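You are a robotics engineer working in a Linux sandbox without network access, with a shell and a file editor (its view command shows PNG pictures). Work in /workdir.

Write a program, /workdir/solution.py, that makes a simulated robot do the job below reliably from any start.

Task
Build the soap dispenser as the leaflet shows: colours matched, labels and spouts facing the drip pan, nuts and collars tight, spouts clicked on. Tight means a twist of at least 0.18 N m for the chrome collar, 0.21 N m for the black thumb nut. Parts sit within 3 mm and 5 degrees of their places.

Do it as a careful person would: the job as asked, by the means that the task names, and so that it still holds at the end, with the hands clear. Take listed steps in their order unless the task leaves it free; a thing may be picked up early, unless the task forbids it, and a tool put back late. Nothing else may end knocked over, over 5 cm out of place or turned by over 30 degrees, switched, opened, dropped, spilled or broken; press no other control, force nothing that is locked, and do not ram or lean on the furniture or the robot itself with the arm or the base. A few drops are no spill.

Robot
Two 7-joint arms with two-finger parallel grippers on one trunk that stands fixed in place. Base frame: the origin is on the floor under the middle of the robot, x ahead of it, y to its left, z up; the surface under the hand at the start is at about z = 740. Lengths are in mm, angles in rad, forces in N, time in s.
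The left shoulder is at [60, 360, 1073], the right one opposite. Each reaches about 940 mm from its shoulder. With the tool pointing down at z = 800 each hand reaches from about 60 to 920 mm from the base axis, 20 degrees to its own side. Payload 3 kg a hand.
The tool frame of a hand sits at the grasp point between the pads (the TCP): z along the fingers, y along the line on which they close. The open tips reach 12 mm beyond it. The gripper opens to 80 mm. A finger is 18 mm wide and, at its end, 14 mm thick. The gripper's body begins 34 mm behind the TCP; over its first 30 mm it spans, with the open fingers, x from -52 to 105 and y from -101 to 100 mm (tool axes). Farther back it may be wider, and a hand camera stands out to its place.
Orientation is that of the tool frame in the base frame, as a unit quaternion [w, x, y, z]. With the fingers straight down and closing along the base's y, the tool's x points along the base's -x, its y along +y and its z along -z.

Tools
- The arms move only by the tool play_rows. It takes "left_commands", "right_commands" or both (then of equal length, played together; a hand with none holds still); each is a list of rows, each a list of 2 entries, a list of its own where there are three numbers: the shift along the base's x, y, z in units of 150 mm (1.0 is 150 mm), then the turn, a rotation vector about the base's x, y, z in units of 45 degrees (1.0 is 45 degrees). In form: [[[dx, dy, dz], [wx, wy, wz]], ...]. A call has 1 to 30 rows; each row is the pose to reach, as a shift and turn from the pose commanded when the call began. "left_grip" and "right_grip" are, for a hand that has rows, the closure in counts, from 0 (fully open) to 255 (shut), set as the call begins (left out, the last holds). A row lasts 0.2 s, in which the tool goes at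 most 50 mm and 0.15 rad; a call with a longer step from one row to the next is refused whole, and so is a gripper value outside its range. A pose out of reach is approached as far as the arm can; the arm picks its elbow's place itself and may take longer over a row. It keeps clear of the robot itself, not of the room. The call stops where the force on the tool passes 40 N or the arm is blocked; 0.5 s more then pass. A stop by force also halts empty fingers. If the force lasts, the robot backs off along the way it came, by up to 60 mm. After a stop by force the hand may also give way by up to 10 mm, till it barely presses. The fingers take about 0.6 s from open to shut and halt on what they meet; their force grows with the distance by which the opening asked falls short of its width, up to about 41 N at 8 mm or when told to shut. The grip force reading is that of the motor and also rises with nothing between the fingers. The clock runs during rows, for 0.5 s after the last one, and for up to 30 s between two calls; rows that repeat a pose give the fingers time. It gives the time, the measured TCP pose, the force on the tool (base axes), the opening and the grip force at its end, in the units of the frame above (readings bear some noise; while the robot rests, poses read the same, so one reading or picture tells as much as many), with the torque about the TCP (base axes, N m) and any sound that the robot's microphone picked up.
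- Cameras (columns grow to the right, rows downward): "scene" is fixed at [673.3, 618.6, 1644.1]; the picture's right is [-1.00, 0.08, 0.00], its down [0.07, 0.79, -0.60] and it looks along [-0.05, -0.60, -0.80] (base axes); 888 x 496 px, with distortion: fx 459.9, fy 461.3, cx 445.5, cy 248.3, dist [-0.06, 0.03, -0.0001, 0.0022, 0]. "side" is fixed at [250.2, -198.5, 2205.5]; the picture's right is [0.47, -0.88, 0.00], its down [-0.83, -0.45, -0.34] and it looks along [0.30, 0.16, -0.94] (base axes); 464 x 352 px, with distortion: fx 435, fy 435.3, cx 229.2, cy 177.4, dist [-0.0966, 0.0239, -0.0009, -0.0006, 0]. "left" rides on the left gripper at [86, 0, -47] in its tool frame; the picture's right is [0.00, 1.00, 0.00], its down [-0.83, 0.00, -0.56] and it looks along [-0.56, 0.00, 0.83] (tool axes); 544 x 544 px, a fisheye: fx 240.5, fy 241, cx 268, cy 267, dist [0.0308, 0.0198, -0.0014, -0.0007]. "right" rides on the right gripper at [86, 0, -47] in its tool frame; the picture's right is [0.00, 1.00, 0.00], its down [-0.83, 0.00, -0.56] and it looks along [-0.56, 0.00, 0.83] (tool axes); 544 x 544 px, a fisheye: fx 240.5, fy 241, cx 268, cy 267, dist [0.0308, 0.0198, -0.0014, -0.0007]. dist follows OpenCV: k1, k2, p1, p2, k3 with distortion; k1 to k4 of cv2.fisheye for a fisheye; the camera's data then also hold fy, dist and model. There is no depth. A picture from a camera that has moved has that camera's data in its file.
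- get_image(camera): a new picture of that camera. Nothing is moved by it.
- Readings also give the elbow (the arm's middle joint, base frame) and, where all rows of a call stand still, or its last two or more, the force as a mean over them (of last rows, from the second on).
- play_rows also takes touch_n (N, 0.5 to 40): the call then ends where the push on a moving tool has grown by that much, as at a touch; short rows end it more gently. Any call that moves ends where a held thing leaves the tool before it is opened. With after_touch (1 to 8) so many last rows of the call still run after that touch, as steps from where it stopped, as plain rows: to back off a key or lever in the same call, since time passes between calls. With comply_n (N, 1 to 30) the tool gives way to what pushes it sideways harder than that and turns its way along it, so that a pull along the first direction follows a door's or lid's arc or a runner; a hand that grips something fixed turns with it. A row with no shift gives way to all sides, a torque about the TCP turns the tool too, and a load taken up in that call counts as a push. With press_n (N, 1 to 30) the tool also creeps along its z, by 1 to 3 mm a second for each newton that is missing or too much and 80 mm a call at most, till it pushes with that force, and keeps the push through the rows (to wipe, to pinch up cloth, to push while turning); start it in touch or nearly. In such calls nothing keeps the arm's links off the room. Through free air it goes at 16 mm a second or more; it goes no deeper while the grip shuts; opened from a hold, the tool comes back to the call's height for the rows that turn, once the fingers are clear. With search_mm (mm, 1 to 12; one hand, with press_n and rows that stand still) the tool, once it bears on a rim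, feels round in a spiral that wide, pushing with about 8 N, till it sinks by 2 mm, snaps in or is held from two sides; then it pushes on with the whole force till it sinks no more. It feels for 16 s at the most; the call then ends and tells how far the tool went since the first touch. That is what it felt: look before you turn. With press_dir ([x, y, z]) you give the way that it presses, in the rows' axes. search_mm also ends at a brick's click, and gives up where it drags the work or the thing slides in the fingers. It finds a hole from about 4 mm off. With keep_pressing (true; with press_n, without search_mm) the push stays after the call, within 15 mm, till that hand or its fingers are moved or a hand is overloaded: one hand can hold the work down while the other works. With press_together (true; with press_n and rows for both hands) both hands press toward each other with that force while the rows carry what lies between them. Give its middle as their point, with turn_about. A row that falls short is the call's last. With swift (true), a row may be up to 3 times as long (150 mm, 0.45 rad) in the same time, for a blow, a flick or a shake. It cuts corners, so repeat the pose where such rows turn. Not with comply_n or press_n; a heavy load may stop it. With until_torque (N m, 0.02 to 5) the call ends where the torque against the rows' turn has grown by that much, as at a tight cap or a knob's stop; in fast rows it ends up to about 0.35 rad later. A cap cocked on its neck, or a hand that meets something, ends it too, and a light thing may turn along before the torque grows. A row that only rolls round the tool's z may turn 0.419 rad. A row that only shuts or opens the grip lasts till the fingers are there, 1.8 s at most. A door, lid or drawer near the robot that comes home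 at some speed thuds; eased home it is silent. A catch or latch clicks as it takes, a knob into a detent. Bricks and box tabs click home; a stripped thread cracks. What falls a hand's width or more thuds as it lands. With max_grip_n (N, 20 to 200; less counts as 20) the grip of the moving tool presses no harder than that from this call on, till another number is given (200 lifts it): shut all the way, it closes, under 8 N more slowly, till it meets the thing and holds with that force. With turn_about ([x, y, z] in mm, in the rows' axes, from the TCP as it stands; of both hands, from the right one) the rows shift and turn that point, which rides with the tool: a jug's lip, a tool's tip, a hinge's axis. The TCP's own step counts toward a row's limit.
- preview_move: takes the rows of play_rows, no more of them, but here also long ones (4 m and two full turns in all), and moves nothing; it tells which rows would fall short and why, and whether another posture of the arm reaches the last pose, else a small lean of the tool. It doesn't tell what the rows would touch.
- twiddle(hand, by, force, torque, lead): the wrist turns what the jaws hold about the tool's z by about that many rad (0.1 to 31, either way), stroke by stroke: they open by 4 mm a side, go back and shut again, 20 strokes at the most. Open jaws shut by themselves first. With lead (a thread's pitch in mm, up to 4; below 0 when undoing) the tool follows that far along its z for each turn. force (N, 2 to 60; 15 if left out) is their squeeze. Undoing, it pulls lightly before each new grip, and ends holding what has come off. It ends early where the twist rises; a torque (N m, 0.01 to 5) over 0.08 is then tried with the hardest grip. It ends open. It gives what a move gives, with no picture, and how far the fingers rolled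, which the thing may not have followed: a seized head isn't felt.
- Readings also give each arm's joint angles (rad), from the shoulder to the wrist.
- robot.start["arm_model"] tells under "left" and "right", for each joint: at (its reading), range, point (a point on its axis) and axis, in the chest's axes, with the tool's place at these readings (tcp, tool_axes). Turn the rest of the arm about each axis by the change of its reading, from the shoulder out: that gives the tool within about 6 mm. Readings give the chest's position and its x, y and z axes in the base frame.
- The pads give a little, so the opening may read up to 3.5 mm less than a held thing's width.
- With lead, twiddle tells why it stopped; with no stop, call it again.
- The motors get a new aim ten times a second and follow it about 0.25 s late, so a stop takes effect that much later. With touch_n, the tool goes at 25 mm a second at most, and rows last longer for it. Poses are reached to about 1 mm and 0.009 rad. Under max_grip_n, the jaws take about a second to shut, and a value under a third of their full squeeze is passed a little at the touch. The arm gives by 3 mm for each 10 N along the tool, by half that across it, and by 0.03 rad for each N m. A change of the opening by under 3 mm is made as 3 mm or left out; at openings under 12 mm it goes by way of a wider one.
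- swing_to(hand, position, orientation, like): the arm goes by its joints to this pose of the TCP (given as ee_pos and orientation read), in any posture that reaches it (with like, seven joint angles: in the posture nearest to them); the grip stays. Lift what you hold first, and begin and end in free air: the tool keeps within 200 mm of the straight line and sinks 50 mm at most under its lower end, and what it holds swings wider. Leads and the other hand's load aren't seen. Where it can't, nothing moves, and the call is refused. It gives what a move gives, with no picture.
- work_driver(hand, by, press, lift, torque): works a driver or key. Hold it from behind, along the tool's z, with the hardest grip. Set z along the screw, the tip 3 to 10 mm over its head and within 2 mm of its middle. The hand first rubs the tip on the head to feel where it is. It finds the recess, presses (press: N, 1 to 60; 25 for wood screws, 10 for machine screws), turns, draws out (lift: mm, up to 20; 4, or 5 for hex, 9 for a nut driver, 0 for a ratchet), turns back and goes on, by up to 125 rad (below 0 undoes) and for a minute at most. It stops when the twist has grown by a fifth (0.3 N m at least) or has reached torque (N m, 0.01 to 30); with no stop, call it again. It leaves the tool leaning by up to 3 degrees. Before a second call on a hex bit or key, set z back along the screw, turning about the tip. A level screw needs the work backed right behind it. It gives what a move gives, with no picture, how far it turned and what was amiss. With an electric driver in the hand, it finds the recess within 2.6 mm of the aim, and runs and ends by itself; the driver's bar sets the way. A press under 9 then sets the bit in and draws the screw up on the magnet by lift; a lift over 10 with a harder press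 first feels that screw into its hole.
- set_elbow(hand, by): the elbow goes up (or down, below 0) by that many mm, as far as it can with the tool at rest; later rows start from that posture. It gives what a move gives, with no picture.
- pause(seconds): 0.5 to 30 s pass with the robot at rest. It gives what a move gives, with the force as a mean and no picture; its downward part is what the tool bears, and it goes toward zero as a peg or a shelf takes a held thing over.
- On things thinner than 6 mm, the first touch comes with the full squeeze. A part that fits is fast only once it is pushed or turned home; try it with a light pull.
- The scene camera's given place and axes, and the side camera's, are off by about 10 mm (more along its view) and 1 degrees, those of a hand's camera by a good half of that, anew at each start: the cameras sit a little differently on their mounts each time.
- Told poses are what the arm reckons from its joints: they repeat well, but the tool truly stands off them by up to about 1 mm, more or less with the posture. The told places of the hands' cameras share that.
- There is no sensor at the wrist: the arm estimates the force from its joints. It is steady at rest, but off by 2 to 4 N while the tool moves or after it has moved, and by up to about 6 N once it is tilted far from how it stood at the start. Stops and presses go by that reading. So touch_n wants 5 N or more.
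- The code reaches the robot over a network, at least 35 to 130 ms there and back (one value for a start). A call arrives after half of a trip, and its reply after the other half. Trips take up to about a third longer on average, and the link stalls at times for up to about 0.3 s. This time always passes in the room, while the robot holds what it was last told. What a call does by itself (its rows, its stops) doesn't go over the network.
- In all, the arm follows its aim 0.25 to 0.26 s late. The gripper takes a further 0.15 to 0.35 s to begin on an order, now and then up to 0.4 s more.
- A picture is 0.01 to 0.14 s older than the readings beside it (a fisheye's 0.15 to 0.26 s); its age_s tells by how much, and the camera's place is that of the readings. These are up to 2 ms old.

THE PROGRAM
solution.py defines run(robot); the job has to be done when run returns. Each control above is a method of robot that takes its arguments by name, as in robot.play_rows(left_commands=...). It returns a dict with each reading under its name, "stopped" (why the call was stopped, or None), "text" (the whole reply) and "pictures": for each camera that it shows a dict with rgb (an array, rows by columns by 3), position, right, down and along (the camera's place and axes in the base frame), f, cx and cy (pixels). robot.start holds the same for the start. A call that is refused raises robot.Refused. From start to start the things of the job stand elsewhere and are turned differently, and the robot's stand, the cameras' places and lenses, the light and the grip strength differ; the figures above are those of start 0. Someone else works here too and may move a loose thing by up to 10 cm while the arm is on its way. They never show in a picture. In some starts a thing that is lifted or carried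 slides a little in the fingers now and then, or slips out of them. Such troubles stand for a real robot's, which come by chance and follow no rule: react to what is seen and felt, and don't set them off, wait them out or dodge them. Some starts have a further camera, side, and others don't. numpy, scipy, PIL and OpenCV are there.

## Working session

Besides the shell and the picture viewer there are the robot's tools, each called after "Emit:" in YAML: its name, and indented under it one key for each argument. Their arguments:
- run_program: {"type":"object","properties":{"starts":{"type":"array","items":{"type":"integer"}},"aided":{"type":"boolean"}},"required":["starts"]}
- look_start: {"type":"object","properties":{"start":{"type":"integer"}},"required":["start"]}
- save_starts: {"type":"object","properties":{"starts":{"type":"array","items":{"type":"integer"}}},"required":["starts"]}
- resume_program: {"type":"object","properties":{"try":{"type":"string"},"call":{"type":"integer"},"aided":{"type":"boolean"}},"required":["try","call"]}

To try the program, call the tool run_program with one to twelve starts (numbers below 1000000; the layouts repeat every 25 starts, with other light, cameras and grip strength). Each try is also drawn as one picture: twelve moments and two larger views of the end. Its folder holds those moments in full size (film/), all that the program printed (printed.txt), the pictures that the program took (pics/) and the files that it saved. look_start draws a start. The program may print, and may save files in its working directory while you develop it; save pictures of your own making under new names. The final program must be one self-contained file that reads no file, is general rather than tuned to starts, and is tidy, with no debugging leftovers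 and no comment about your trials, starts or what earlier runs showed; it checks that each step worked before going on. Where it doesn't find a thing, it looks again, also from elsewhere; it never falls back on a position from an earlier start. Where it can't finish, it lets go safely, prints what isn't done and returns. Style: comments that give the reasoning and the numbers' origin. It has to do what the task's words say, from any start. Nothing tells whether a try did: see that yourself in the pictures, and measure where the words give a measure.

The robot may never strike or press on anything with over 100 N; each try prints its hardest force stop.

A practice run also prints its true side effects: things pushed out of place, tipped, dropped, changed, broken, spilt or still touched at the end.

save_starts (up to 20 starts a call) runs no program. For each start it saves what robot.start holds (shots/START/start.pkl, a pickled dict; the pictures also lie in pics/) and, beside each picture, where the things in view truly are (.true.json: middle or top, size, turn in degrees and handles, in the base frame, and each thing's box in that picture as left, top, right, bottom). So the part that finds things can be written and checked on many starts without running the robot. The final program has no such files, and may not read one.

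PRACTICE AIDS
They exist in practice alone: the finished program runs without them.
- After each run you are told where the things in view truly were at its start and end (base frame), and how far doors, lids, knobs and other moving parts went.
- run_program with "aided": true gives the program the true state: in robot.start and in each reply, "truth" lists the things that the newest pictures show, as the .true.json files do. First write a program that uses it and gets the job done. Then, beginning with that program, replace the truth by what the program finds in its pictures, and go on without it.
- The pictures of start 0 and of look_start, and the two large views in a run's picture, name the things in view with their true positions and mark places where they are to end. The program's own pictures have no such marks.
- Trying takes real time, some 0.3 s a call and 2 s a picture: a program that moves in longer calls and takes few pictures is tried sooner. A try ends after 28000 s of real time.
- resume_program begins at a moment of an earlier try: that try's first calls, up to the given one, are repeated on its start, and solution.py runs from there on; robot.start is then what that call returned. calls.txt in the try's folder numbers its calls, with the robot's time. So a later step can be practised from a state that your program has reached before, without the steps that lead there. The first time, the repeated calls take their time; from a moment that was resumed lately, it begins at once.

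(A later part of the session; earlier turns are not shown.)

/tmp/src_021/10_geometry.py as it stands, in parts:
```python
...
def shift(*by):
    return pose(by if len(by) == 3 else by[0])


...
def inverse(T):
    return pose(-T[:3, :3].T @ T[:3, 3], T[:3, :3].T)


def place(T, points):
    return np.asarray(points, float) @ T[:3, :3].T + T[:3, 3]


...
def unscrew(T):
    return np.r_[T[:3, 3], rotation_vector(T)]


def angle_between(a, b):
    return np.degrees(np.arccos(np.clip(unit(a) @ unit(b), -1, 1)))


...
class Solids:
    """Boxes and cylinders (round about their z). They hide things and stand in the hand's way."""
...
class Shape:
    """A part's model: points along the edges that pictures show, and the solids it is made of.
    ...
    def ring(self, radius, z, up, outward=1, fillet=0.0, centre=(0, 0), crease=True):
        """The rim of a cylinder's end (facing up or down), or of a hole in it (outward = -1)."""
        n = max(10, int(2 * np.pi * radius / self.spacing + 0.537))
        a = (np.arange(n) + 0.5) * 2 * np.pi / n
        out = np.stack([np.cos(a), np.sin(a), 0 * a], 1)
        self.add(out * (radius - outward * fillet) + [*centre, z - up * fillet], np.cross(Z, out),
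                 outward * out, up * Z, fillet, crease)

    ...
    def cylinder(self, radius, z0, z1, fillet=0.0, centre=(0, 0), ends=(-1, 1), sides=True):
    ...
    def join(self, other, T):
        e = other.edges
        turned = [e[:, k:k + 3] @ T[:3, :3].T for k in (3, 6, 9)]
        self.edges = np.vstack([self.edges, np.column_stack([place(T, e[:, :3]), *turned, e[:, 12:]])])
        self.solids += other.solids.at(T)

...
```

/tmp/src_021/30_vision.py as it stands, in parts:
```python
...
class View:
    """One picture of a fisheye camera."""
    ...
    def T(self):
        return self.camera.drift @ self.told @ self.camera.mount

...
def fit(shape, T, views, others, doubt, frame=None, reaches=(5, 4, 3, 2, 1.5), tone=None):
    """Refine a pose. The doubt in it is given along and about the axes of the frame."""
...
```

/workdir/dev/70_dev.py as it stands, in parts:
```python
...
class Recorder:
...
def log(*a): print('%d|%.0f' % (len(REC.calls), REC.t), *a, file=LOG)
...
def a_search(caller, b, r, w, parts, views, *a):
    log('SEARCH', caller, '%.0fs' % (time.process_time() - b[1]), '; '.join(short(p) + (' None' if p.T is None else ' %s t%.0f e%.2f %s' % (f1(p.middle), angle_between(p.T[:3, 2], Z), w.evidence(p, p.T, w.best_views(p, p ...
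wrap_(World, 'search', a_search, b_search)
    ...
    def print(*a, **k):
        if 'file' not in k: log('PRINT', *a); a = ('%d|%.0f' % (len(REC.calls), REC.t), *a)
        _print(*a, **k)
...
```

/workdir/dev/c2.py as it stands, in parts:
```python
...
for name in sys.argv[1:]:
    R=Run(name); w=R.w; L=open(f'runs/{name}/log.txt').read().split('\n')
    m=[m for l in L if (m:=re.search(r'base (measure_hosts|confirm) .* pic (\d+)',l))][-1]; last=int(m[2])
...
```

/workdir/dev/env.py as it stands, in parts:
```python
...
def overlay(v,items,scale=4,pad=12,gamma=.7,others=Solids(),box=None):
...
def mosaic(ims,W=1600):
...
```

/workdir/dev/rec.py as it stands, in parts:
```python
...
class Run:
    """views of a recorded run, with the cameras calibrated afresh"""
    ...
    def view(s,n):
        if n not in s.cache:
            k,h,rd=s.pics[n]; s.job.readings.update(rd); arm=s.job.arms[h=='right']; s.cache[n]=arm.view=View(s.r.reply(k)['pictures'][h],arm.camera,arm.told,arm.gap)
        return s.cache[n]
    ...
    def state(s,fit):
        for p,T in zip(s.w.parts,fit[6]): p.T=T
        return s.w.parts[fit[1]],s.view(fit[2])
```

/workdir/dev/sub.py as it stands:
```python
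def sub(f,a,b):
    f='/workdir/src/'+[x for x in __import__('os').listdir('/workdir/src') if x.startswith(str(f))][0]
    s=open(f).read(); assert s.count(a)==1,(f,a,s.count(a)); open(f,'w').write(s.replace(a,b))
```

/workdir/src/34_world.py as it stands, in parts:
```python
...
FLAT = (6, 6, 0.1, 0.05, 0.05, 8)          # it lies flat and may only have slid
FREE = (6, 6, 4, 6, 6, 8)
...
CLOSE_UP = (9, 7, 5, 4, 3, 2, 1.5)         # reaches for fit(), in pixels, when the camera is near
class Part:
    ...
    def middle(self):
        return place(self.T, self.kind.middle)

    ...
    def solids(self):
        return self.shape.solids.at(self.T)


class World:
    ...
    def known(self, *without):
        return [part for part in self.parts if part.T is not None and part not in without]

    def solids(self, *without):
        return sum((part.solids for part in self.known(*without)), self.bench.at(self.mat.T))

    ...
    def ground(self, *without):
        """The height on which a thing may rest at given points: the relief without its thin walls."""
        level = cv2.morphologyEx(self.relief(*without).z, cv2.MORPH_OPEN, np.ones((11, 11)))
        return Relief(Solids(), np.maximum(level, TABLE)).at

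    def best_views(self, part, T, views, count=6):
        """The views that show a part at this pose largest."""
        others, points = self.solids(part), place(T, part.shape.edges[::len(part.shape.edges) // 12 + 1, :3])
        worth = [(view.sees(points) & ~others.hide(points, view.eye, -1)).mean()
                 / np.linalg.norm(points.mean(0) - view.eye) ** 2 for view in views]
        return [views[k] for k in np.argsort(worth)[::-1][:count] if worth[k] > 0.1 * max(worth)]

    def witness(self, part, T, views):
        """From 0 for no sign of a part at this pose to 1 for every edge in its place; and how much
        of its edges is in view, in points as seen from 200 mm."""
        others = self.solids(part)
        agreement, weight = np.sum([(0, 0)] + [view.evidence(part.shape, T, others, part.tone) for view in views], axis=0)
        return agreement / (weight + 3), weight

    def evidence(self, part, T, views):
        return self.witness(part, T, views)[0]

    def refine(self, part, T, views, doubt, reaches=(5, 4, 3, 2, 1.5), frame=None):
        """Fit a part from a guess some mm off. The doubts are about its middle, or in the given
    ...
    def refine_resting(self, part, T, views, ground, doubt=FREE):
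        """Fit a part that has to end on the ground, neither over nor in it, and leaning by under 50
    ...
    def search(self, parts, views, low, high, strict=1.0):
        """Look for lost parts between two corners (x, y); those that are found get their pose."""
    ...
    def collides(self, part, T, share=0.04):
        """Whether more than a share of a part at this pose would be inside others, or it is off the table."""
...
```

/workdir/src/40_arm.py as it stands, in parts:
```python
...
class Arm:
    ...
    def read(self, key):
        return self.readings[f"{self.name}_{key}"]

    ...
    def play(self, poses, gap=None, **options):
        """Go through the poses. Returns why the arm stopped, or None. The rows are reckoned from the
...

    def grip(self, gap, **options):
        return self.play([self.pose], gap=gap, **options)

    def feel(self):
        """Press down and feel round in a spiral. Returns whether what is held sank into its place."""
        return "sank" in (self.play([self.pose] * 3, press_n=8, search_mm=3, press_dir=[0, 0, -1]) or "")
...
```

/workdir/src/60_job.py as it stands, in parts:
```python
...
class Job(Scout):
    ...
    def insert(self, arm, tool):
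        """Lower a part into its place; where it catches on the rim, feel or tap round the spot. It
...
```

```bash
cd /workdir && for s in 15 24; do grep -A60 "met something" runs/021_start$s/log.txt | grep -v '^[0-9|]*     [lr] ' | grep -i "bar" | head -4 | cut -c1-200; done;  for s in 0 15; do grep -B14 -A60 "nut: it is not where" runs/021_start$s/log.txt | grep -v '^[0-9|]*     [lr] ' | grep -i "nut" | head -9 | cut -c1-200; echo; done; grep -n "passed its limit" runs/02*/log.txt | cut -c1-200
```

```text
352|704 PRINT bar: the hand met something on its way down
362|721 SEARCH review 3s bar 636.0,-284.8,750.4 t0 e0.91 tru -0.0,-0.2,-0.4
362|721 PLAN bar 636.0,-284.8,750.4 t0  right lean 0>0 w42/56 final cost 4.5
364|729   fit approach bar e0.92 d -0.0,0.0,-0.0 r 0.0,0.0,-0.0 tru -0.0,-0.2,-0.4 pic 84
222|401 PRINT bar: the hand met something on its way down
235|435 SEARCH review 4s bar 622.8,-144.7,750.5 t0 e0.86 tru -0.8,-0.3,-0.5
235|435 PLAN bar 622.8,-144.7,750.5 t0  left lean 7>7 w42/56 final cost 2.4
238|452   fit approach bar e0.84 d 0.0,-0.0,0.1 r 0.0,0.0,-0.0 tru -0.8,-0.3,-0.6 pic 55
311|593 PLAN nut 663.8,184.3,755.3 t0  right lean 7>7 w27/43 final cost 1.9
314|603   fit approach nut e0.47 d 0.0,-0.2,0.1 r 0.0,-0.0,-0.0  pic 57
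314|603 INSPECT nut
321|621 SEARCH inspect 1s nut None
321|621 PRINT nut: it is not where it was
330|642 SEARCH review 2s nut 663.4,184.5,755.3 t0 e0.42 
330|642 PLAN nut 663.4,184.5,755.3 t0  right lean 7>7 w27/43 final cost 2.3
332|648   fit approach nut e0.45 d -0.3,-0.4,0.0 r -0.0,-0.0,0.0  pic 65
338|660   fit <genexpr> nut e0.45 d -0.1,0.1,1.3 r 0.2,-0.8,0.0  pic 66

501|975 PLAN nut 800.4,107.3,755.3 t0  left lean 0>0 w27/43 to 634.1,-15.7 cost 6.2
503|979   fit approach nut e0.39 d 0.4,-1.2,0.0 r -0.0,0.0,-0.0  pic 100
503|979 INSPECT nut
509|993 SEARCH inspect 1s nut None
509|993 PRINT nut: it is not where it was
520|1014 SEARCH review 3s nut 800.8,106.5,755.3 t0 e0.47 
520|1014 PLAN nut 800.8,106.5,755.3 t0  left lean 7>7 w27/43 to 634.1,-15.7 cost 7.8
523|1025   fit approach nut e0.45 d -0.5,0.3,0.0 r 0.0,-0.0,0.0  pic 109
529|1036   fit <genexpr> nut e0.23 d 0.0,-0.0,2.4 r 0.2,0.3,-0.0  pic 110

runs/020_start20/log.txt:448:327|804     r line 1 709.0,-196.5,788.7 d 0.7,0.1,-0.6 a0.8 F -0.9,0.0,-3.4 Mz0.28 j-0.600 q0.3,1.1,0.1,-0.6 g68.8/32 1 (right hand): the force on the tool passed its limi
runs/020_start5/log.txt:638:438|1054     l line 6 636.7,50.0,764.6 d 0.8,1.0,7.8 a0.4 F 0.0,-0.5,1.3 Mz0.00 j1.283 q0.9,0.8,-0.4,-0.5 g68.6/34 6 (left hand): the force on the tool passed its limit at 
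runs/021_start11/log.txt:610:508|971     r grip 1 857.8,-399.6,868.1 d 0.1,-0.4,0.5 a0.1 F 3.0,0.1,1.1 Mz-0.08 j0.023 q-0.2,1.0,0.2,-0.2 g8.1/0 1 (right hand): the force on the tool passed its limit a
runs/021_start9/log.txt:98:87|181     l grip 1 745.7,61.9,789.9 d -0.5,-0.2,-0.5 a0.5 F 0.1,-2.8,-0.9 Mz0.11 j0.728 q0.3,0.9,0.1,-0.4 g55.5/0 1 (left hand): the force on the tool passed its limit at 4
```

```bash
cd /workdir && sed -n 86,106p runs/021_start9/log.txt | cut -c1-190; cat dev/rec.py dev/v1.py
```

```text
76|164     l travel 12 623.1,335.6,843.5 d -0.3,0.1,-0.0 a0.2 F 1.5,-1.1,-1.2 Mz0.13 j0.412 q-0.1,0.4,0.0,-0.4 g55.9/0  
77|164   fit approach gtile e0.69 d 0.1,-0.1,-0.1 r 0.0,-0.0,0.1 tru -0.1,-0.4,0.2 pic 25
78|166     l line 1 623.2,334.9,835.4 d -0.3,-0.5,-0.0 a0.2 F 1.2,-2.4,-0.8 Mz0.17 j0.421 q-0.0,0.4,0.0,-0.5 g55.9/0  
79|168     l line 12 623.6,335.8,778.3 d 0.1,0.4,-0.1 a0.3 F 1.6,-2.3,0.5 Mz0.07 j0.445 q0.1,0.6,-0.1,-0.5 g55.9/0  
80|170     l grip 1 623.6,335.7,778.4 d 0.0,-0.1,0.1 a0.1 F 1.7,-2.0,0.9 Mz0.06 j0.445 q0.1,0.6,-0.1,-0.5 g43.3/21  
81|171     l line 1 623.5,335.8,797.2 d -0.1,0.1,-0.4 a0.1 F 1.9,-1.5,-0.5 Mz-0.02 j0.436 q0.0,0.5,-0.1,-0.5 g43.3/20  
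82|175     l travel 16 743.9,62.1,818.6 d 0.4,0.1,0.0 a0.3 F 1.0,-2.1,-0.7 Mz-0.04 j0.805 q0.3,0.8,0.1,-0.5 g43.3/20  
83|175   fit <genexpr> gtile e0.77 d 0.1,-0.0,0.6 r -0.1,-5.0,0.0 tru -0.5,-0.0,0.4 pic 26
83|175   base check_host e0.72 d 0.1,0.0 r0.11 783.2,-9.9 pic 26
84|176     l line 1 744.2,61.9,815.0 d -0.7,-0.1,0.7 a0.2 F 0.8,-0.5,-0.2 Mz0.06 j0.721 q0.3,0.9,0.1,-0.4 g43.3/20  
85|178     l line 3 745.3,62.1,801.4 d 0.4,0.1,0.1 a0.3 F 0.7,-1.4,-1.8 Mz0.24 j0.724 q0.3,0.9,0.1,-0.4 g43.3/20  
86|180     l line 7 746.2,62.1,790.4 d 1.3,0.1,7.1 a0.2 F 1.0,-0.7,0.4 Mz-0.18 j0.724 q0.3,0.9,0.1,-0.4 g43.3/20 7 (left hand): the force on the tool changed by as much as w 
87|181     l grip 1 745.7,61.9,789.9 d -0.5,-0.2,-0.5 a0.5 F 0.1,-2.8,-0.9 Mz0.11 j0.728 q0.3,0.9,0.1,-0.4 g55.5/0 1 (left hand): the force on the tool passed its limit at 40  
88|182     l line 6 745.9,62.0,855.5 d 0.2,0.1,0.6 a0.1 F 1.6,-0.5,-2.3 Mz-0.14 j0.693 q0.3,0.8,0.2,-0.4 g46.2/0  
89|182   fit <genexpr> gtile e0.72 d 0.4,0.1,0.1 r -0.0,0.0,0.1 tru -0.5,-0.2,-0.1 pic 27
89|182   label gtile 0.0,14.6,0.0,0.0,0.0,0.0,0.0,0.0
89|182   label gtile 0.0,14.6,0.0,0.0,0.0,0.0,0.0,0.0
89|182 LOOK_FOR_LABEL otile
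90|186     l travel 15 581.2,196.2,806.3 d 0.2,0.0,0.3 a0.2 F -0.1,-0.3,-0.9 Mz-0.06 j0.463 q0.1,0.5,0.2,-0.2 g79.9/0  
91|186 LABEL otile ok
91|186 PLAN otile 628.0,195.9,762.0 t0  right lean 35>35 w44/56 final cost 9.8
import os; os.chdir('/workdir')
exec(open('/workdir/dev/env.py').read().replace('[1-5]*','[1-6]*'))
class Replay:
    """gives the recorded replies in order"""
    class Refused(Exception): pass
    def __init__(s,name):
        s.d=pickle.load(open(glob.glob(f'runs/{name}/rec.pkl')[0],'rb')); s.start=s.d['start']; s.k=0
    def reply(s,k):
        r=s.d['calls'][k][2]
        if isinstance(r,dict) and r.get('pictures'): r=dict(r,pictures={c:dict(p,rgb=cv2.imdecode(p['rgb'],1)) for c,p in r['pictures'].items()})
        return r
    def __getattr__(s,name):
        def call(**k):
            while s.d['calls'][s.k][0]!=name: s.k+=1
            s.k+=1; return s.reply(s.k-1)
        return call
class Run:
    """views of a recorded run, with the cameras calibrated afresh"""
    def __init__(s,name):
        s.r=r=Replay(name); s.job=j=Job(r); s.w=j.world; s.fits=r.d['fits']; s.pics=[]; rd=dict(r.start); s.cache={}
        for k,(n,kw,q) in enumerate(r.d['calls']):
            if n=='get_image': s.pics.append((k,kw['camera'],dict(rd)))
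            elif isinstance(q,dict): rd.update(q)
        f=f'runs/{name}/cal.pkl'
        if os.path.exists(f) and not os.environ.get('RECAL'):
            cams,s.w.mat.T,s.base=pickle.load(open(f,'rb'))
            for a,c in zip(j.arms,cams): a.camera.__dict__.update(c)
        else:
            j.search_table=lambda v:None; j.travel=lambda *a,**k:None; cnt=itertools.count()
            j.look=lambda arm,T=None,gap=None:s.view(next(cnt)); j.begin(); s.base=s.w.base.T
            pickle.dump(([a.camera.__dict__ for a in j.arms],s.w.mat.T,s.base),open(f,'wb'))
    def view(s,n):
        if n not in s.cache:
            k,h,rd=s.pics[n]; s.job.readings.update(rd); arm=s.job.arms[h=='right']; s.cache[n]=arm.view=View(s.r.reply(k)['pictures'][h],arm.camera,arm.told,arm.gap)
        return s.cache[n]
    def truth(s,n): return s.r.d['calls'][s.pics[n][0]][2].get('truth')
    def state(s,fit):
        for p,T in zip(s.w.parts,fit[6]): p.T=T
        return s.w.parts[fit[1]],s.view(fit[2])
# overlay of logged fits: run pic...
exec(open('/workdir/dev/rec.py').read())
R=Run(sys.argv[1]); ims=[]
for n in map(int,sys.argv[2:]):
    f=[f for f in R.fits if f[2]==n and f[0]!='check_host'][-1]; p,v=R.state(f)
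    for T,t in((f[3],'guess'),(f[4],'fit')): ims.append(label(overlay(v,[(p.shape,T)],380,others=R.w.solids(p),pad=25),'%d %s %s %s'%(n,f[0],p.name,t)))
cv2.imwrite('v/a.png',mosaic(ims,1560))
```

```bash
cd /workdir && cat > dev/n1.py <<'EOF'
exec(open('/workdir/dev/rec.py').read())
R=Run(sys.argv[1]); n=int(sys.argv[2]); f=[f for f in R.fits if f[2]==n][-1]; p,v=R.state(f); w=R.w
vs=[R.view(n+k) for k in (1,2,3)]; T=p.T; ims=[]
for v in vs:
    print(w.witness(p,T,[v]), w.refine(p,T,[v],FLAT)[0]); ims.append(overlay(v,[(p.shape,T)],380,others=w.solids(p),pad=25))
p.last=T; p.T=None; g=w.ground(); near=w.best_views(p,T,vs); print(len(near)); e,S=w.refine_resting(p,T,near,g); print(e,unscrew(inverse(T)@S),w.collides(p,S),w.collides(p,T))
print([(q.name,q.middle.round()) for q in w.known() if np.linalg.norm(q.middle-T[:3,3])<90])
cv2.imwrite('v/a.png',mosaic(ims,1560))
EOF
python dev/n1.py 021_start15 100; python dev/n1.py 021_start0 57
```

```text
(np.float64(0.24845298506484156), np.float64(240.97390802257047)) 0.45916606980323077
(np.float64(0.04297253745795786), np.float64(242.66827913262406)) 0.31585508702430914
(np.float64(0.13227734620101428), np.float64(249.620642925114)) 0.45048854572385133
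3
0.16845297284379598 [-0.32 -0.67 -0.01  0.   -0.    0.  ] False False
[('collar', array([747., 114., 756.]))]
(np.float64(0.1216107787958898), np.float64(192.41898966749793)) 0.35664112852629337
(np.float64(0.2552129106181402), np.float64(193.343072882213)) 0.3023782625842855
(np.float64(0.3037840348151644), np.float64(218.1059616341335)) 0.3864764820668237
3
0.2460357677756218 [-0.3  -0.31 -0.03  0.    0.   -0.  ] False False
[]
```

View /workdir/v/a.png

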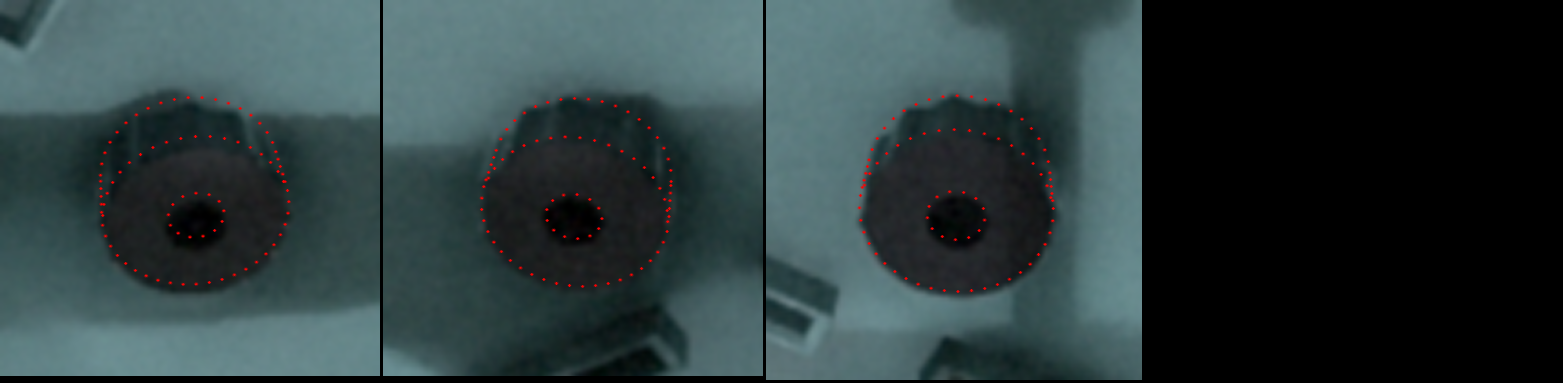

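```bash
cd /workdir && cat src/30_vision.py
```

```text
# --------------------------------------------------------------------------------------------
# Seeing: pictures of the hand cameras, and fitting models to the edges in them.
# --------------------------------------------------------------------------------------------

# Hue (degrees), how far from it still counts, and the least saturation.
HUES = {"teal": (178, 24, 0.16), "orange": (28, 13, 0.36), "green": (128, 27, 0.22), "purple": (272, 35, 0.2)}
TONES = [*HUES, "black"]


def sample(image, uv):
    uv = np.asarray(uv, np.float32)
    return cv2.remap(image, uv[..., 0], uv[..., 1], cv2.INTER_LINEAR)


class Camera:
    """What is learnt about a hand's camera: how it sits on its mount, how far its arm stands off
    the told poses, and its colour cast."""

    def __init__(self):
        self.nominal, self.mount, self.drift, self.whites = None, np.eye(4), np.eye(4), []

    def balance(self, rgb):
        """Scale the colours so that the table, the largest pale thing in view, is a neutral 180."""
        pixels = rgb[::6, ::6].reshape(-1, 3).astype(np.float32)
        pale = pixels[pixels.min(1) > np.percentile(pixels.min(1), 88)]
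        if len(self.whites) < 9:                                 # close-ups show too little table
            self.whites.append(np.median(pale, axis=0))
        return rgb * (180 / np.median(self.whites, axis=0)).astype(np.float32)


class View:
    """One picture of a fisheye camera."""

    def __init__(self, picture, camera, tool, gap):
        # The camera is rigid with the tool, so its place follows from the tool's: the fingers and
        # what they hold then always stand at the same place in the picture.
        if camera.nominal is None:
            axes = Rotation.from_matrix(np.transpose([picture[k] for k in ("right", "down", "along")]))
            camera.nominal = inverse(tool) @ pose(picture["position"], axes.as_matrix())
        self.told, self.camera = tool @ camera.nominal, camera
        self.focal, self.centre = np.array([picture["f"], picture["fy"]]), np.array([picture["cx"], picture["cy"]])
        self.dist = [*picture["dist"][::-1], 1]
        self.tool, self.hand = tool, hand_solids(gap).only(slice(0, 5)).at(tool)
        self.image = cv2.GaussianBlur(camera.balance(picture["rgb"]), (0, 0), 0.6)
        # Most of a picture is smooth, so the median step between pixels is the grain.
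        middle = self.image[100:300, 100:440]
        self.grain = max(float(np.median(np.linalg.norm(np.diff(middle, axis=0), axis=-1))), 1.5)
        hue, saturation, value = cv2.split(cv2.cvtColor(cv2.GaussianBlur(self.image, (0, 0), 0.8), cv2.COLOR_RGB2HSV))
        tones = [np.clip((spread - np.abs(wrap(hue - middle))) / 8 + 0.5, 0, 1)
                 * np.clip((saturation - least) / 0.1 + 0.5, 0, 1) * np.clip(value / 15 - 1, 0, 1)
                 for middle, spread, least in HUES.values()]
        tones.append(np.clip((85 - value) / 25, 0, 1) * np.clip((0.35 - saturation) / 0.1, 0, 1))
        self.tones = {name: (255 * t).astype(np.uint8) for name, t in zip(TONES, tones)}

    def moved(self, tool):
        """The same camera with its open hand at another pose, to tell what it would see there."""
        view = copy.copy(self)
        view.told, view.hand = tool @ self.camera.nominal, hand_solids(80).only(slice(0, 5)).at(tool)
        return view

    @property
    def T(self):
        return self.camera.drift @ self.told @ self.camera.mount

    @property
    def eye(self):
        return self.T[:3, 3]

    def project(self, points):
        c = place(inverse(self.T), points)
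        r = np.hypot(c[..., 0], c[..., 1]) + 1e-9
        angle = np.arctan2(r, c[..., 2])
        scale = angle * np.polyval(self.dist, np.minimum(angle, 1.6) ** 2) / r
        return c[..., :2] * scale[..., None] * self.focal + self.centre

    def rays(self, uv):
        """Sight lines in the camera's own axes."""
        q = (uv - self.centre) / self.focal
        angle = bent = np.linalg.norm(q, axis=-1, keepdims=True) + 1e-12
        for _ in range(6):
            angle = bent / np.polyval(self.dist, angle ** 2)
        return np.concatenate([q * np.sin(angle) / bent, np.cos(angle)], -1)

    def sees(self, points, margin=1.5):
        """Which points lie inside the picture's circle and are not behind the hand."""
        uv = self.project(points)
        size = np.array(self.image.shape[1::-1])
        inside = (np.linalg.norm(uv - self.centre, axis=-1) < 1.18 * self.focal[0]) & ((uv > 5) & (uv < size - 6)).all(-1)
        inside[inside] = ~self.hand.hide(points[inside], self.eye, margin)
        return inside

    def contour(self, shape, T, others):
        """The shape's visible edge points, with their pixels, directions there and outward normals.
        The other solids may hide it; None says that nothing does, not even the hand."""
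        points, tangent, outward, outline, _ = shape.contour(T, self.eye)
        keep = np.ones(len(points), bool)
        if others is not None:
            keep = self.sees(points)
            keep[keep] = ~(shape.solids.at(T) + others).hide(points[keep], self.eye)
        points, uv = points[keep], self.project(points[keep])
        along = self.project(points + 0.3 * tangent[keep]) - uv
        # An edge seen end on has many points in few pixels: they count for less.
        weight = np.minimum(np.linalg.norm(along, axis=1) / 0.3, 1)
        along = unit(along)
        across = np.stack([-along[:, 1], along[:, 0]], 1)
        across[((self.project(points + 0.3 * outward[keep]) - uv) * across).sum(1) < 0] *= -1
        return points, uv, along, across, outline[keep], weight

    def match(self, shape, T, others, reach, tone=None):
        """Look across each model edge for an edge in the picture, within reach (pixels).

        Returns the model points, the planes through the eye and the edges found (as normals in
        the camera's axes), and weights. With a tone, only edges where that tone ends count.
        """
        points, uv, along, across, outline, weight = self.contour(shape, T, others)
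        if not len(points):
            return points, points, weight
        steps = np.arange(-reach - 1, reach + 1.01, 0.5)
        image = self.image if tone is None else self.tones[tone]
        profile = sum(sample(image, uv[:, None] + across[:, None] * steps[:, None] + k * along[:, None])
                      .astype(np.float32) for k in (-1.5, 0, 1.5)) / 3
        fall = profile[:, :-2] - profile[:, 2:]
        slope = np.linalg.norm(fall, axis=-1) / self.grain if tone is None else fall * outline[:, None] / 8
        peak = (slope[:, 1:-1] >= slope[:, 2:]) & (slope[:, 1:-1] > slope[:, :-2]) & (slope[:, 1:-1] > 1.5)
        merit = peak * np.clip(slope[:, 1:-1], 0, 16) ** 0.7 * np.exp(-0.5 * (steps[2:-2] / (0.6 * reach)) ** 2)
        i = np.flatnonzero(peak.any(1))
        j = merit[i].argmax(1) + 1
        before, at, after = slope[i, j - 1], slope[i, j], slope[i, j + 1]
        found = uv[i] + across[i] * (steps[j + 1] + 0.25 * (before - after) / (before - 2 * at + after - 1e-6))[:, None]
        planes = unit(np.cross(self.rays(found), self.rays(found + 0.5 * along[i])))
        return points[i], planes, weight[i] * np.minimum(at / 6, 1)

    def residuals(self, points, planes):
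        """Pixels between model points and the edges found, and how these change with a small
        screw motion of the points in the base frame, and of the camera in its own."""
        local = place(inverse(self.T), points)
        normal = planes * self.focal[0] / np.linalg.norm(local, axis=1, keepdims=True)
        world = normal @ self.T[:3, :3].T
        return (local * normal).sum(1), np.hstack([world, np.cross(points, world)]), -np.hstack([normal, np.cross(local, normal)])

    def evidence(self, shape, T, others, tone=None):
        """How well the picture bears the shape out: (sum of agreement, sum of weights).

        An edge that runs the model's way counts up to +1, one across it -1, so that clutter gives 0.
        """
        points, uv, along, across, outline, weight = self.contour(shape, T, others)
        if not len(points):
            return 0.0, 0.0
        spots = uv[:, None] + across[:, None] * np.array([-0.6, 0, 0.6])[:, None]
        a, b = (((sample(self.image, spots + 0.7 * d[:, None]) - sample(self.image, spots - 0.7 * d[:, None])) ** 2)
                .sum(-1).mean(-1) for d in (across, along))
        agreement = (a - b) / (a + b + (4 * self.grain) ** 2)
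        if tone:
            inside = sample(self.tones[tone], uv[:, None] + across[:, None] * np.array([-2.5, -1.2, 2.0])[:, None]) / 255
            agreement *= np.where(outline, inside[:, :2].max(1), inside.max(1))
        weight = weight * (200 / np.linalg.norm(points - self.eye, axis=1)) ** 2
        return float(agreement @ weight), float(weight.sum())


def robust_step(residual, slopes, weight, prior, offset, scale):
    """The step that best removes the residuals, with outliers set aside and a prior held to."""
    step = np.zeros(len(offset))
    for _ in range(5):
        w = weight / (1 + ((residual + slopes @ step) / scale) ** 2) ** 2
        step = -np.linalg.solve(slopes.T @ (slopes * w[:, None]) + prior, slopes.T @ (w * residual) + prior @ offset)
    return step


def lever(frame):
    """Turns a small screw motion in the frame's axes, about its origin, into one in the base frame."""
    R, p = frame[:3, :3], frame[:3, 3]
    return np.block([[R, np.cross(p, R.T).T], [np.zeros((3, 3)), R]])


def stiffness(doubt):
    """The prior for doubts given in mm and degrees."""
    return np.diag(1 / np.r_[doubt[:3], np.radians(doubt[3:])] ** 2)


def fit(shape, T, views, others, doubt, frame=None, reaches=(5, 4, 3, 2, 1.5), tone=None):
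    """Refine a pose. The doubt in it is given along and about the axes of the frame."""
    frame = shift(T[:3, 3]) if frame is None else frame
    moved = np.eye(4)
    for reach in reaches:
        now = frame @ moved @ inverse(frame) @ T
        rows = []
        for view in views:
            points, planes, weight = view.match(shape, now, others, reach, tone)
            residual, slopes, _ = view.residuals(points, planes)
            rows.append((residual, slopes @ lever(frame), weight))
        moved = screw(robust_step(*map(np.concatenate, zip(*rows)), stiffness(doubt), unscrew(moved), 0.3 * reach)) @ moved
    return frame @ moved @ inverse(frame) @ T


def calibrate(views, things, others, reaches, tone=None, mounts=True):
    """Fit the cameras' mounts and the arms' drifts together with the places of things that lie flat."""
    cameras = list({view.camera: None for view in views})
    n, m = len(things), len(cameras)
    # The task puts a hand's camera about 6 mm and half a degree off, and the tool 1 mm.
    doubts = ([(50, 50, 1e-3, 1e-3, 1e-3, 20)] * n + [(3, 3, 3, 0.3, 0.3, 0.3)] * m
              + [(0.3, 0.3, 0.3, 0.02, 0.02, 0.02)] * m)
    prior = np.diag(np.concatenate([np.diag(stiffness(d)) for d in doubts]))
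    middle = shift(things[0].T[:3, 3])
    for reach in reaches:
        rows = []
        for (k, thing), view in itertools.product(enumerate(things), views):
            points, planes, weight = view.match(thing.shape, thing.T, others(thing), reach, tone)
            residual, by_motion, by_mount = view.residuals(points, planes)
            slopes, c = np.zeros((len(points), n + 2 * m, 6)), cameras.index(view.camera)
            slopes[:, k] = by_motion @ lever(shift(thing.T[:3, 3]))
            slopes[:, n + c], slopes[:, n + m + c] = by_mount * mounts, -by_motion @ lever(middle)
            rows.append((residual, slopes.reshape(-1, 6 * len(doubts)), weight))
        so_far = ([np.zeros(6)] * n + [unscrew(c.mount) * mounts for c in cameras]
                  + [unscrew(inverse(middle) @ c.drift @ middle) for c in cameras])
        steps = robust_step(*map(np.concatenate, zip(*rows)), prior, np.concatenate(so_far), 0.3 * reach)
        steps = [screw(step) for step in steps.reshape(-1, 6)]
        for thing, step in zip(things, steps):
            thing.T = about(thing.T[:3, 3], step) @ thing.T
        for c, camera in enumerate(cameras):
            camera.mount = camera.mount @ steps[n + c]
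            camera.drift = about(middle[:3, 3], steps[n + m + c]) @ camera.drift


def centre_on_pads(camera, views):
    """Correct a camera's place by its view of the pads, which the arm's own errors don't touch."""
    shifts = []
    for view in views:
        if view.camera is camera:
            tool = camera.drift @ view.tool
            seen = fit(pads_shape(), tool, [view], None, (3, 3, 3, 1e-3, 1e-3, 1e-3), reaches=(8, 6, 4, 3, 2))
            shifts.append((tool - seen)[:3, 3] @ view.T[:3, :3])
    camera.mount = camera.mount @ shift(np.median(shifts, axis=0))
```

```bash
cd /workdir && cat > /tmp/e3.py <<'EOF'
import sys; sys.path.insert(0,'dev')
from sub import sub
sub(30, '''    def evidence(self, shape, T, others, tone=None):
        """How well the picture bears the shape out: (sum of agreement, sum of weights).

        An edge that runs the model's way counts up to +1, one across it -1, so that clutter gives 0.
        """''','''    def evidence(self, shape, T, others, tone=None, slack=0.0):
        """How well the picture bears the shape out: (sum of agreement, sum of weights).

        An edge that runs the model's way counts up to +1, one across it -1, so that clutter gives 0.
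        It may be off by 1.3 pixels, or by the slack (mm) if that is more.
        """''')
sub(30, '''        spots = uv[:, None] + across[:, None] * np.array([-0.6, 0, 0.6])[:, None]
''','''        distance = np.linalg.norm(points - self.eye, axis=1)
        along, across = (d * np.maximum(slack * self.focal[0] / 1.3 / distance, 1)[:, None] for d in (along, across))
        spots = uv[:, None] + across[:, None] * np.array([-0.6, 0, 0.6])[:, None]
''')
sub(30, "weight = weight * (200 / np.linalg.norm(points - self.eye, axis=1)) ** 2", "weight = weight * (200 / distance) ** 2")
sub(34, '''        others = self.solids(part)
        agreement, weight = np.sum([(0, 0)] + [view.evidence(part.shape, T, others, part.tone) for view in views], axis=0)
''','''        others, slack = self.solids(part), 1.0 * (len(views) > 1)                # pictures disagree as the arm's poses err
        agreement, weight = np.sum([(0, 0)] + [view.evidence(part.shape, T, others, part.tone, slack) for view in views], axis=0)
''')
sub(40, '''    def grip(self, gap, **options):
        return self.play([self.pose], gap=gap, **options)
''','''    def grip(self, gap, **options):
        """A jolt as a finger touches something can stop the call, and the fingers with it: they are then sent on."""
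        if self.play([self.pose], gap=gap, **options):
            self.play([self.pose], gap=gap, **options)
''')
EOF
python /tmp/e3.py; python dev/n1.py 021_start15 100 | tail -2; python dev/n1.py 021_start0 57 | tail -2
cat > dev/n2.py <<'EOF'
# replay of inspect searches with and without slack
import re; exec(open('/workdir/dev/rec.py').read())
ev=View.evidence
for name in sys.argv[1:]:
    L=open(f'runs/{name}/log.txt').read().split('\n'); R=None
    for i,l in enumerate(L):
        if 'SEARCH inspect' in l and 'INSPECT' in ''.join(L[i-14:i]):
            R=R or Run(name); w=R.w; call=int(l.split('|')[0]); pics=[n for n,q in enumerate(R.pics) if q[0]<call][-3:]
            kind=l.split()[4]; fs=[f for f in R.fits if f[2]<pics[0]]
            if not fs: continue
            R.state(fs[-1]); vs=[R.view(n) for n in pics]; aim=np.mean([v.tool[:3,3] for v in vs],0)
            c=[p for p in w.known() if kind.endswith(p.kind.name) and (len(kind)==len(p.kind.name) or p.tone[0]==kind[0])]
            if not c: continue
            p=min(c,key=lambda p:np.linalg.norm((p.middle-aim)[:2])); T0=p.T; out=[]
            if np.linalg.norm((p.middle-aim)[:2])>90: continue
            for sl in (0,1):
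                View.evidence=lambda s,sh,T,o,tone=None,slack=0:ev(s,sh,T,o,tone,slack*sl)
                p.last,p.T=T0,None; m=place(T0,p.kind.middle); wide=45+p.kind.radius
                w.search([p],vs,m[:2]-wide,m[:2]+wide,0.85)
                out.append('None' if p.T is None else '%s t%.0f e%.2f'%(p.middle.round(1),angle_between(p.T[:3,2],Z),w.evidence(p,p.T,vs)))
            print(name,call,kind,' | '.join(out),'| log',l[l.index('s ')+2:][:70],flush=True)
EOF
(python dev/n2.py 021_start{0,7,8,9,11,12} > /tmp/o1 2>&1 &  python dev/n2.py 021_start{14,15,18,21,22,24} > /tmp/o2 2>&1; wait); cat /tmp/o1 /tmp/o2 | cut -c1-210
```

```text
0.23439452037457914 [-0.32 -0.67 -0.01  0.   -0.    0.  ] False False
[('collar', array([747., 114., 756.]))]
0.3490113850629348 [-0.3  -0.31 -0.03  0.    0.   -0.  ] False False
[]
021_start0 321 nut None | [663.5 184.  755.3] t0 e0.35 | log nut None
021_start7 153 oflask [731.9 439.6 764.2] t90 e0.73 | [731.6 439.9 764.1] t90 e0.77 | log oflask 731.6,439.7,763.7 t89 e0.72 tru 0.4,0.3,0.3
021_start7 195 oflask [635.3  49.1 803.7] t0 e0.71 | [635.3  49.1 803.7] t0 e0.74 | log oflask 635.3,49.2,803.6 t0 e0.68 tru -0.3,-0.2,-0.6
021_start7 354 nut [634.4 -11.6 755.3] t0 e0.36 | [634.4 -11.6 755.3] t0 e0.46 | log nut 634.4,-11.6,755.3 t0 e0.36 
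021_start8 198 nut [753.8 398.8 753.5] t90 e0.28 | [753.8 398.8 753.5] t90 e0.30 | log nut 753.8,398.8,753.5 t90 e0.28 
021_start8 300 nut [590.4 217.1 757.2] t2 e0.46 | [590.4 217.1 757.2] t2 e0.51 | log nut 590.4,217.1,757.2 t2 e0.46 
021_start8 388 ospout [ 822.1 -271.1  759.6] t0 e0.48 | [ 822.1 -271.1  759.6] t0 e0.48 | log ospout 824.1,-240.8,759.6 t0 e0.78 tru -0.1,-0.2,-0.6
021_start8 393 ospout [ 824.1 -240.8  759.6] t0 e0.32 | [ 824.1 -240.8  759.6] t0 e0.32 | log ospout 805.6,-255.5,759.6 t0 e0.76 tru 0.4,0.5,-0.6
021_start8 398 ospout [ 824.1 -240.8  759.6] t0 e0.33 | [ 824.1 -240.8  759.6] t0 e0.33 | log ospout 800.6,-270.3,759.6 t0 e0.73 tru -0.6,0.3,-0.6
021_start8 403 ospout [ 805.6 -255.4  759.6] t0 e0.30 | [ 805.6 -255.4  759.6] t0 e0.30 | log ospout 794.3,-280.0,759.6 t0 e0.78 tru -0.3,1.0,-0.6
021_start8 448 collar [768.9 338.3 754.8] t21 e0.69 | [768.8 338.3 754.8] t21 e0.70 | log collar 768.9,338.3,754.8 t21 e0.69 tru -58.9,-50.3,2.2
021_start8 677 gspout [640.3 -90.9 759.7] t0 e0.52 | [640.3 -90.9 759.7] t0 e0.59 | log gspout 640.3,-90.9,759.7 t0 e0.52 tru -0.3,-0.1,-0.7
021_start8 726 ospout [641.3 101.  759.6] t0 e0.68 | [641.3 101.  759.6] t0 e0.72 | log ospout 641.3,101.0,759.6 t0 e0.68 tru 0.7,-0.0,-0.6
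021_start11 86 grid [ 603.5 -290.4  758. ] t0 e0.47 | [ 603.5 -290.4  758. ] t0 e0.53 | log grid 603.5,-290.4,758.0 t0 e0.47 tru 0.5,-0.6,-0.0
021_start11 481 ospout [ 812.6 -265.3  759.6] t0 e0.50 | [ 812.6 -265.3  759.6] t0 e0.50 | log ospout 798.3,-280.7,759.6 t0 e0.81 tru -0.3,-0.3,-0.6
021_start11 741 collar [581.5 151.4 755.3] t24 e0.71 | [581.5 151.4 755.3] t24 e0.71 | log collar 581.5,151.4,755.3 t24 e0.71 tru 0.5,-0.4,-0.3
021_start11 816 gspout [636.  -95.  759.8] t0 e0.61 | [636.  -95.  759.8] t0 e0.67 | log gspout 636.0,-95.0,759.8 t0 e0.61 tru -0.0,-1.0,-0.8
021_start12 64 grid [ 856.1 -510.   756. ] t13 e0.62 | [ 856.1 -510.   756. ] t13 e0.63 | log grid 856.1,-510.0,756.0 t13 e0.62 tru -1.1,-1.0,-0.0
021_start14 66 grid [ 631.1 -290.   758.2] t0 e0.62 | [ 629.7 -290.   758.1] t0 e0.52 | log grid 631.1,-290.0,758.2 t0 e0.62 tru -0.1,0.0,-0.2
021_start14 298 oflask [892.  297.5 803.9] t0 e0.68 | [892.  297.5 803.9] t0 e0.73 | log oflask 891.8,297.4,803.9 t0 e0.67 tru 0.2,0.6,-0.9
021_start14 707 ospout [634.2 -31.2 759.7] t0 e0.64 | [634.2 -31.2 759.7] t0 e0.72 | log ospout 634.2,-31.2,759.7 t0 e0.64 tru 0.8,0.2,-0.7
021_start15 67 grid [ 610.  -440.1  757.8] t2 e0.55 | [ 610.  -440.1  757.8] t2 e0.60 | log grid 610.0,-440.1,757.8 t2 e0.55 tru 1.0,0.1,0.2
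021_start15 230 pflask [633.8 -95.9 803.7] t0 e0.53 | [633.8 -95.9 803.7] t0 e0.59 | log pflask 633.9,-95.8,803.7 t0 e0.52 tru 1.1,0.8,-0.7
021_start15 303 pflask [626.8 -92.7 803.7] t0 e0.56 | [626.8 -92.7 803.7] t0 e0.64 | log pflask 626.6,-92.5,803.8 t0 e0.56 tru 0.4,0.5,-0.8
021_start15 397 nut [586.  282.9 752.1] t46 e0.59 | [586.  282.9 752.1] t45 e0.64 | log nut 586.0,282.9,752.1 t46 e0.59 
021_start15 420 nut [677.3 160.2 755.3] t0 e0.30 | [677.2 160.3 755.3] t0 e0.38 | log nut 677.3,160.2,755.3 t0 e0.30 
021_start15 509 nut None | None | log nut None
021_start15 661 collar [673.2 256.5 756.5] t0 e0.69 | [673.2 256.5 756.5] t0 e0.71 | log collar 673.2,256.5,756.5 t0 e0.69 tru -0.2,0.5,0.5
021_start22 316 nut [567.7 271.6 753.5] t90 e0.56 | [567.7 271.6 753.5] t90 e0.60 | log nut 567.7,271.6,753.5 t90 e0.56 
021_start22 579 gspout [ 739.8 -376.   751.2] t21 e0.61 | [ 739.8 -376.   751.2] t21 e0.66 | log gspout 739.8,-376.0,751.2 t21 e0.61 tru 0.2,-0.0,-0.2
021_start24 262 nut [582.9 410.2 747.3] t0 e0.34 | [582.9 410.2 747.3] t0 e0.38 | log nut 582.9,410.2,747.3 t0 e0.34 
021_start24 535 collar [580.9 244.1 754.9] t22 e0.65 | [580.9 244.1 754.9] t22 e0.68 | log collar 580.9,244.1,754.9 t22 e0.65 tru 192.1,-44.1,2.1
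```

```bash
cd /workdir && cat > dev/n3.py <<'EOF'
exec(open('/workdir/dev/rec.py').read())
cases=[]
for name,call,xy,z in (('021_start0',321,(663.5,184),748),('021_start7',354,(634.4,-11.6),748),('021_start15',420,(677.3,160.2),748),('021_start15',509,(800.8,106.5),748),('021_start24',262,(582.9,410.2),740)):
    R=Run(name); pics=[n for n,q in enumerate(R.pics) if q[0]<call][-3:]; cases.append(([R.view(n) for n in pics],shift(*xy,z)))
def shape(h=14.5,r=13.5,rt=13.5,lo=4,hole=4,hub=8,f=.5,sides=True):
    s=Shape(2); s.cylinder(hub,0,lo,ends=(-1,)); s.cylinder(r,lo,h,f,ends=(-1,),sides=sides); s.ring(rt,h,1,1,f); s.ring(hole,h,1,-1); s.ring(4,0,-1,-1); return s
def score(**k):
    s=shape(**k); out=[]
    for vs,T in cases:
        T=fit(s,T,vs,Solids(),FLAT); a,b=np.sum([v.evidence(s,T,Solids(),'black') for v in vs],0); out.append(a/b)
    return np.round(out,2),round(np.mean(out),3)
best=dict(h=14.5,r=13.5,rt=13.5,lo=4,hole=4,hub=8)
for it in range(2):
  for k,vals in (('h',np.arange(14,17.1,.5)),('rt',np.arange(12,14.6,.5)),('lo',np.arange(2,7.1,1)),('r',np.arange(12.5,14.6,.5)),('hole',np.arange(3,5.1,.25)),('hub',(6,7,8,9))):
    res={v:score(**dict(best,**{k:v})) for v in vals}; best[k]=max(res,key=lambda v:res[v][1]); print(k,{float(v):float(r[1]) for v,r in res.items()})
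print(best,score(**best))
s=shape(**best); ims=[]
for vs,T in cases[:4]:
    T=fit(s,T,vs,Solids(),FLAT); ims+=[overlay(v,[(s,T)],250,others=Solids(),pad=15) for v in vs]
cv2.imwrite('v/a.png',mosaic(ims,1560))
EOF
python dev/n3.py
```

```text
h {14.0: 0.23, 14.5: 0.284, 15.0: 0.336, 15.5: 0.373, 16.0: 0.398, 16.5: 0.41, 17.0: 0.402}
rt {12.0: 0.316, 12.5: 0.364, 13.0: 0.426, 13.5: 0.41, 14.0: 0.345, 14.5: 0.263}
lo {2.0: 0.423, 3.0: 0.426, 4.0: 0.426, 5.0: 0.433, 6.0: 0.436, 7.0: 0.434}
r {12.5: 0.434, 13.0: 0.452, 13.5: 0.436, 14.0: 0.414, 14.5: 0.371}
hole {3.0: 0.387, 3.25: 0.404, 3.5: 0.421, 3.75: 0.438, 4.0: 0.452, 4.25: 0.454, 4.5: 0.453, 4.75: 0.445, 5.0: 0.428}
hub {6.0: 0.454, 7.0: 0.454, 8.0: 0.454, 9.0: 0.436}
h {14.0: 0.217, 14.5: 0.258, 15.0: 0.301, 15.5: 0.363, 16.0: 0.434, 16.5: 0.454, 17.0: 0.449}
rt {12.0: 0.331, 12.5: 0.407, 13.0: 0.454, 13.5: 0.428, 14.0: 0.356, 14.5: 0.279}
lo {2.0: 0.439, 3.0: 0.438, 4.0: 0.447, 5.0: 0.453, 6.0: 0.454, 7.0: 0.449}
r {12.5: 0.446, 13.0: 0.454, 13.5: 0.439, 14.0: 0.414, 14.5: 0.38}
hole {3.0: 0.388, 3.25: 0.405, 3.5: 0.421, 3.75: 0.439, 4.0: 0.452, 4.25: 0.454, 4.5: 0.454, 4.75: 0.445, 5.0: 0.428}
hub {6.0: 0.454, 7.0: 0.454, 8.0: 0.454, 9.0: 0.436}
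{'h': np.float64(16.5), 'r': np.float64(13.0), 'rt': np.float64(13.0), 'lo': np.float64(6.0), 'hole': np.float64(4.25), 'hub': 6} (array([0.38, 0.56, 0.43, 0.42, 0.48]), np.float64(0.454))
```

View /workdir/v/a.png

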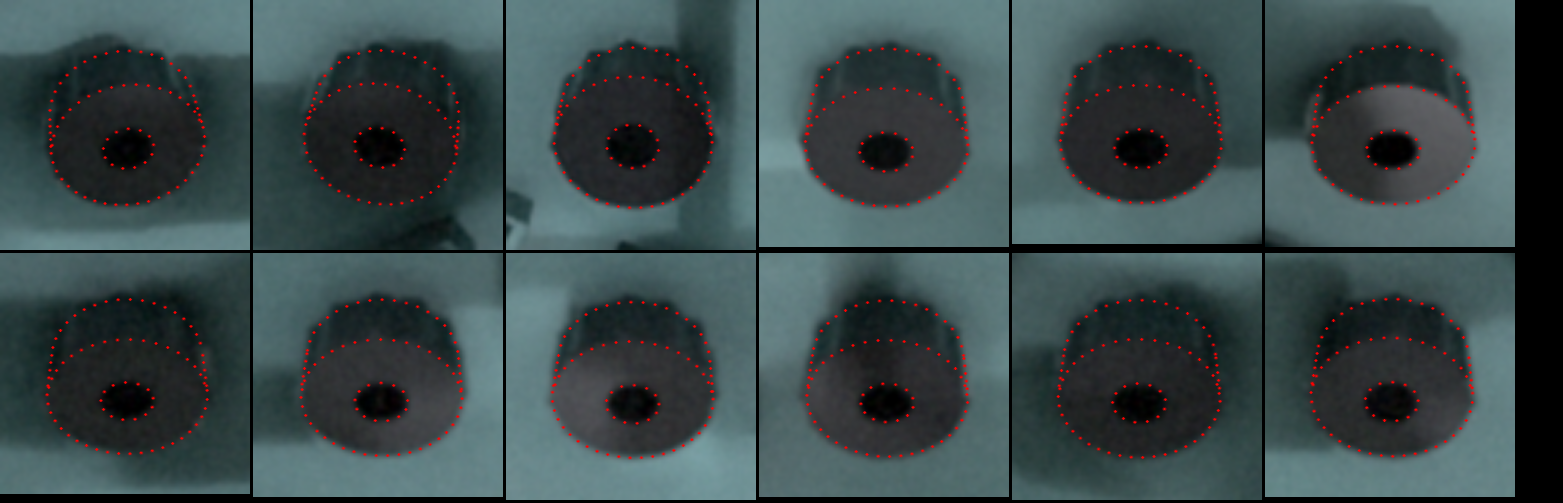

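```bash
cd /workdir && cat > dev/n4.py <<'EOF'
exec(open('/workdir/dev/rec.py').read())
def shape(h=16,r=13.2,lo=6,hole=4.2,hub=8,f=.5):
    s=Shape(2); s.cylinder(hub,0,lo,ends=(-1,)); s.cylinder(r,lo,h,f); s.ring(hole,h,1,-1); s.ring(hole,0,-1,-1); return s
cases=[]
for name,call,xy in (('021_start22',316,(567.7,271.6)),('021_start8',198,(753.8,398.8)),('021_start15',397,(586,282.9))):
    R=Run(name); pics=[n for n,q in enumerate(R.pics) if q[0]<call][-3:]; vs=[R.view(n) for n in pics]; w=R.w
    R.state([f for f in R.fits if f[2]<pics[0]][-1]); p=min([n for n in w.nuts if n.T is not None],key=lambda n:np.linalg.norm(n.middle[:2]-xy)); p.last,p.T=p.T,None
    w.search([p],vs,np.array(xy)-60,np.array(xy)+60,.7); cases.append((vs,p.T))
def score(**k):
    s=shape(**k); out=[]
    for vs,T in cases:
        T=fit(s,T,vs,Solids(),FREE,reaches=CLOSE_UP); a,b=np.sum([v.evidence(s,T,Solids(),'black') for v in vs],0); out.append(a/b)
    return np.round(out,2),round(np.mean(out),3)
best=dict(h=16,r=13.2,lo=6,hole=4.2,hub=8)
for k,vals in (('hub',np.arange(6,9.6,.5)),('lo',np.arange(3,7.1,.5)),('h',np.arange(14,17.1,.5)),('r',np.arange(12.5,14.1,.25))):
    res={v:score(**dict(best,**{k:v})) for v in vals}; best[k]=max(res,key=lambda v:res[v][1]); print(k,{float(v):float(r[1]) for v,r in res.items()})
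print(best,score(**best))
s=shape(**best); ims=[]
for vs,T in cases:
    T=fit(s,T,vs,Solids(),FREE,reaches=CLOSE_UP); print(place(T,(0,0,8)).round(1),angle_between(T[:3,2],Z)); ims+=[overlay(v,[(s,T)],300,others=Solids(),pad=15) for v in vs]
cv2.imwrite('v/a.png',mosaic(ims,1560))
EOF
python dev/n4.py
```

```text
hub {6.0: 0.584, 6.5: 0.58, 7.0: 0.577, 7.5: 0.591, 8.0: 0.61, 8.5: 0.625, 9.0: 0.62, 9.5: 0.615}
lo {3.0: 0.631, 3.5: 0.655, 4.0: 0.675, 4.5: 0.674, 5.0: 0.663, 5.5: 0.643, 6.0: 0.625, 6.5: 0.588, 7.0: 0.572}
h {14.0: 0.565, 14.5: 0.606, 15.0: 0.628, 15.5: 0.66, 16.0: 0.675, 16.5: 0.665, 17.0: 0.647}
r {12.5: 0.616, 12.75: 0.663, 13.0: 0.678, 13.25: 0.675, 13.5: 0.668, 13.75: 0.65, 14.0: 0.618}
{'h': np.float64(16.0), 'r': np.float64(13.0), 'lo': np.float64(4.0), 'hole': 4.2, 'hub': np.float64(8.5)} (array([0.63, 0.75, 0.66]), np.float64(0.678))
[567.9 271.6 754.2] 90.48755278160618
[759.  398.2 748.9] 0.6704282516557558
[586.6 282.8 751.7] 45.31382229105883
```

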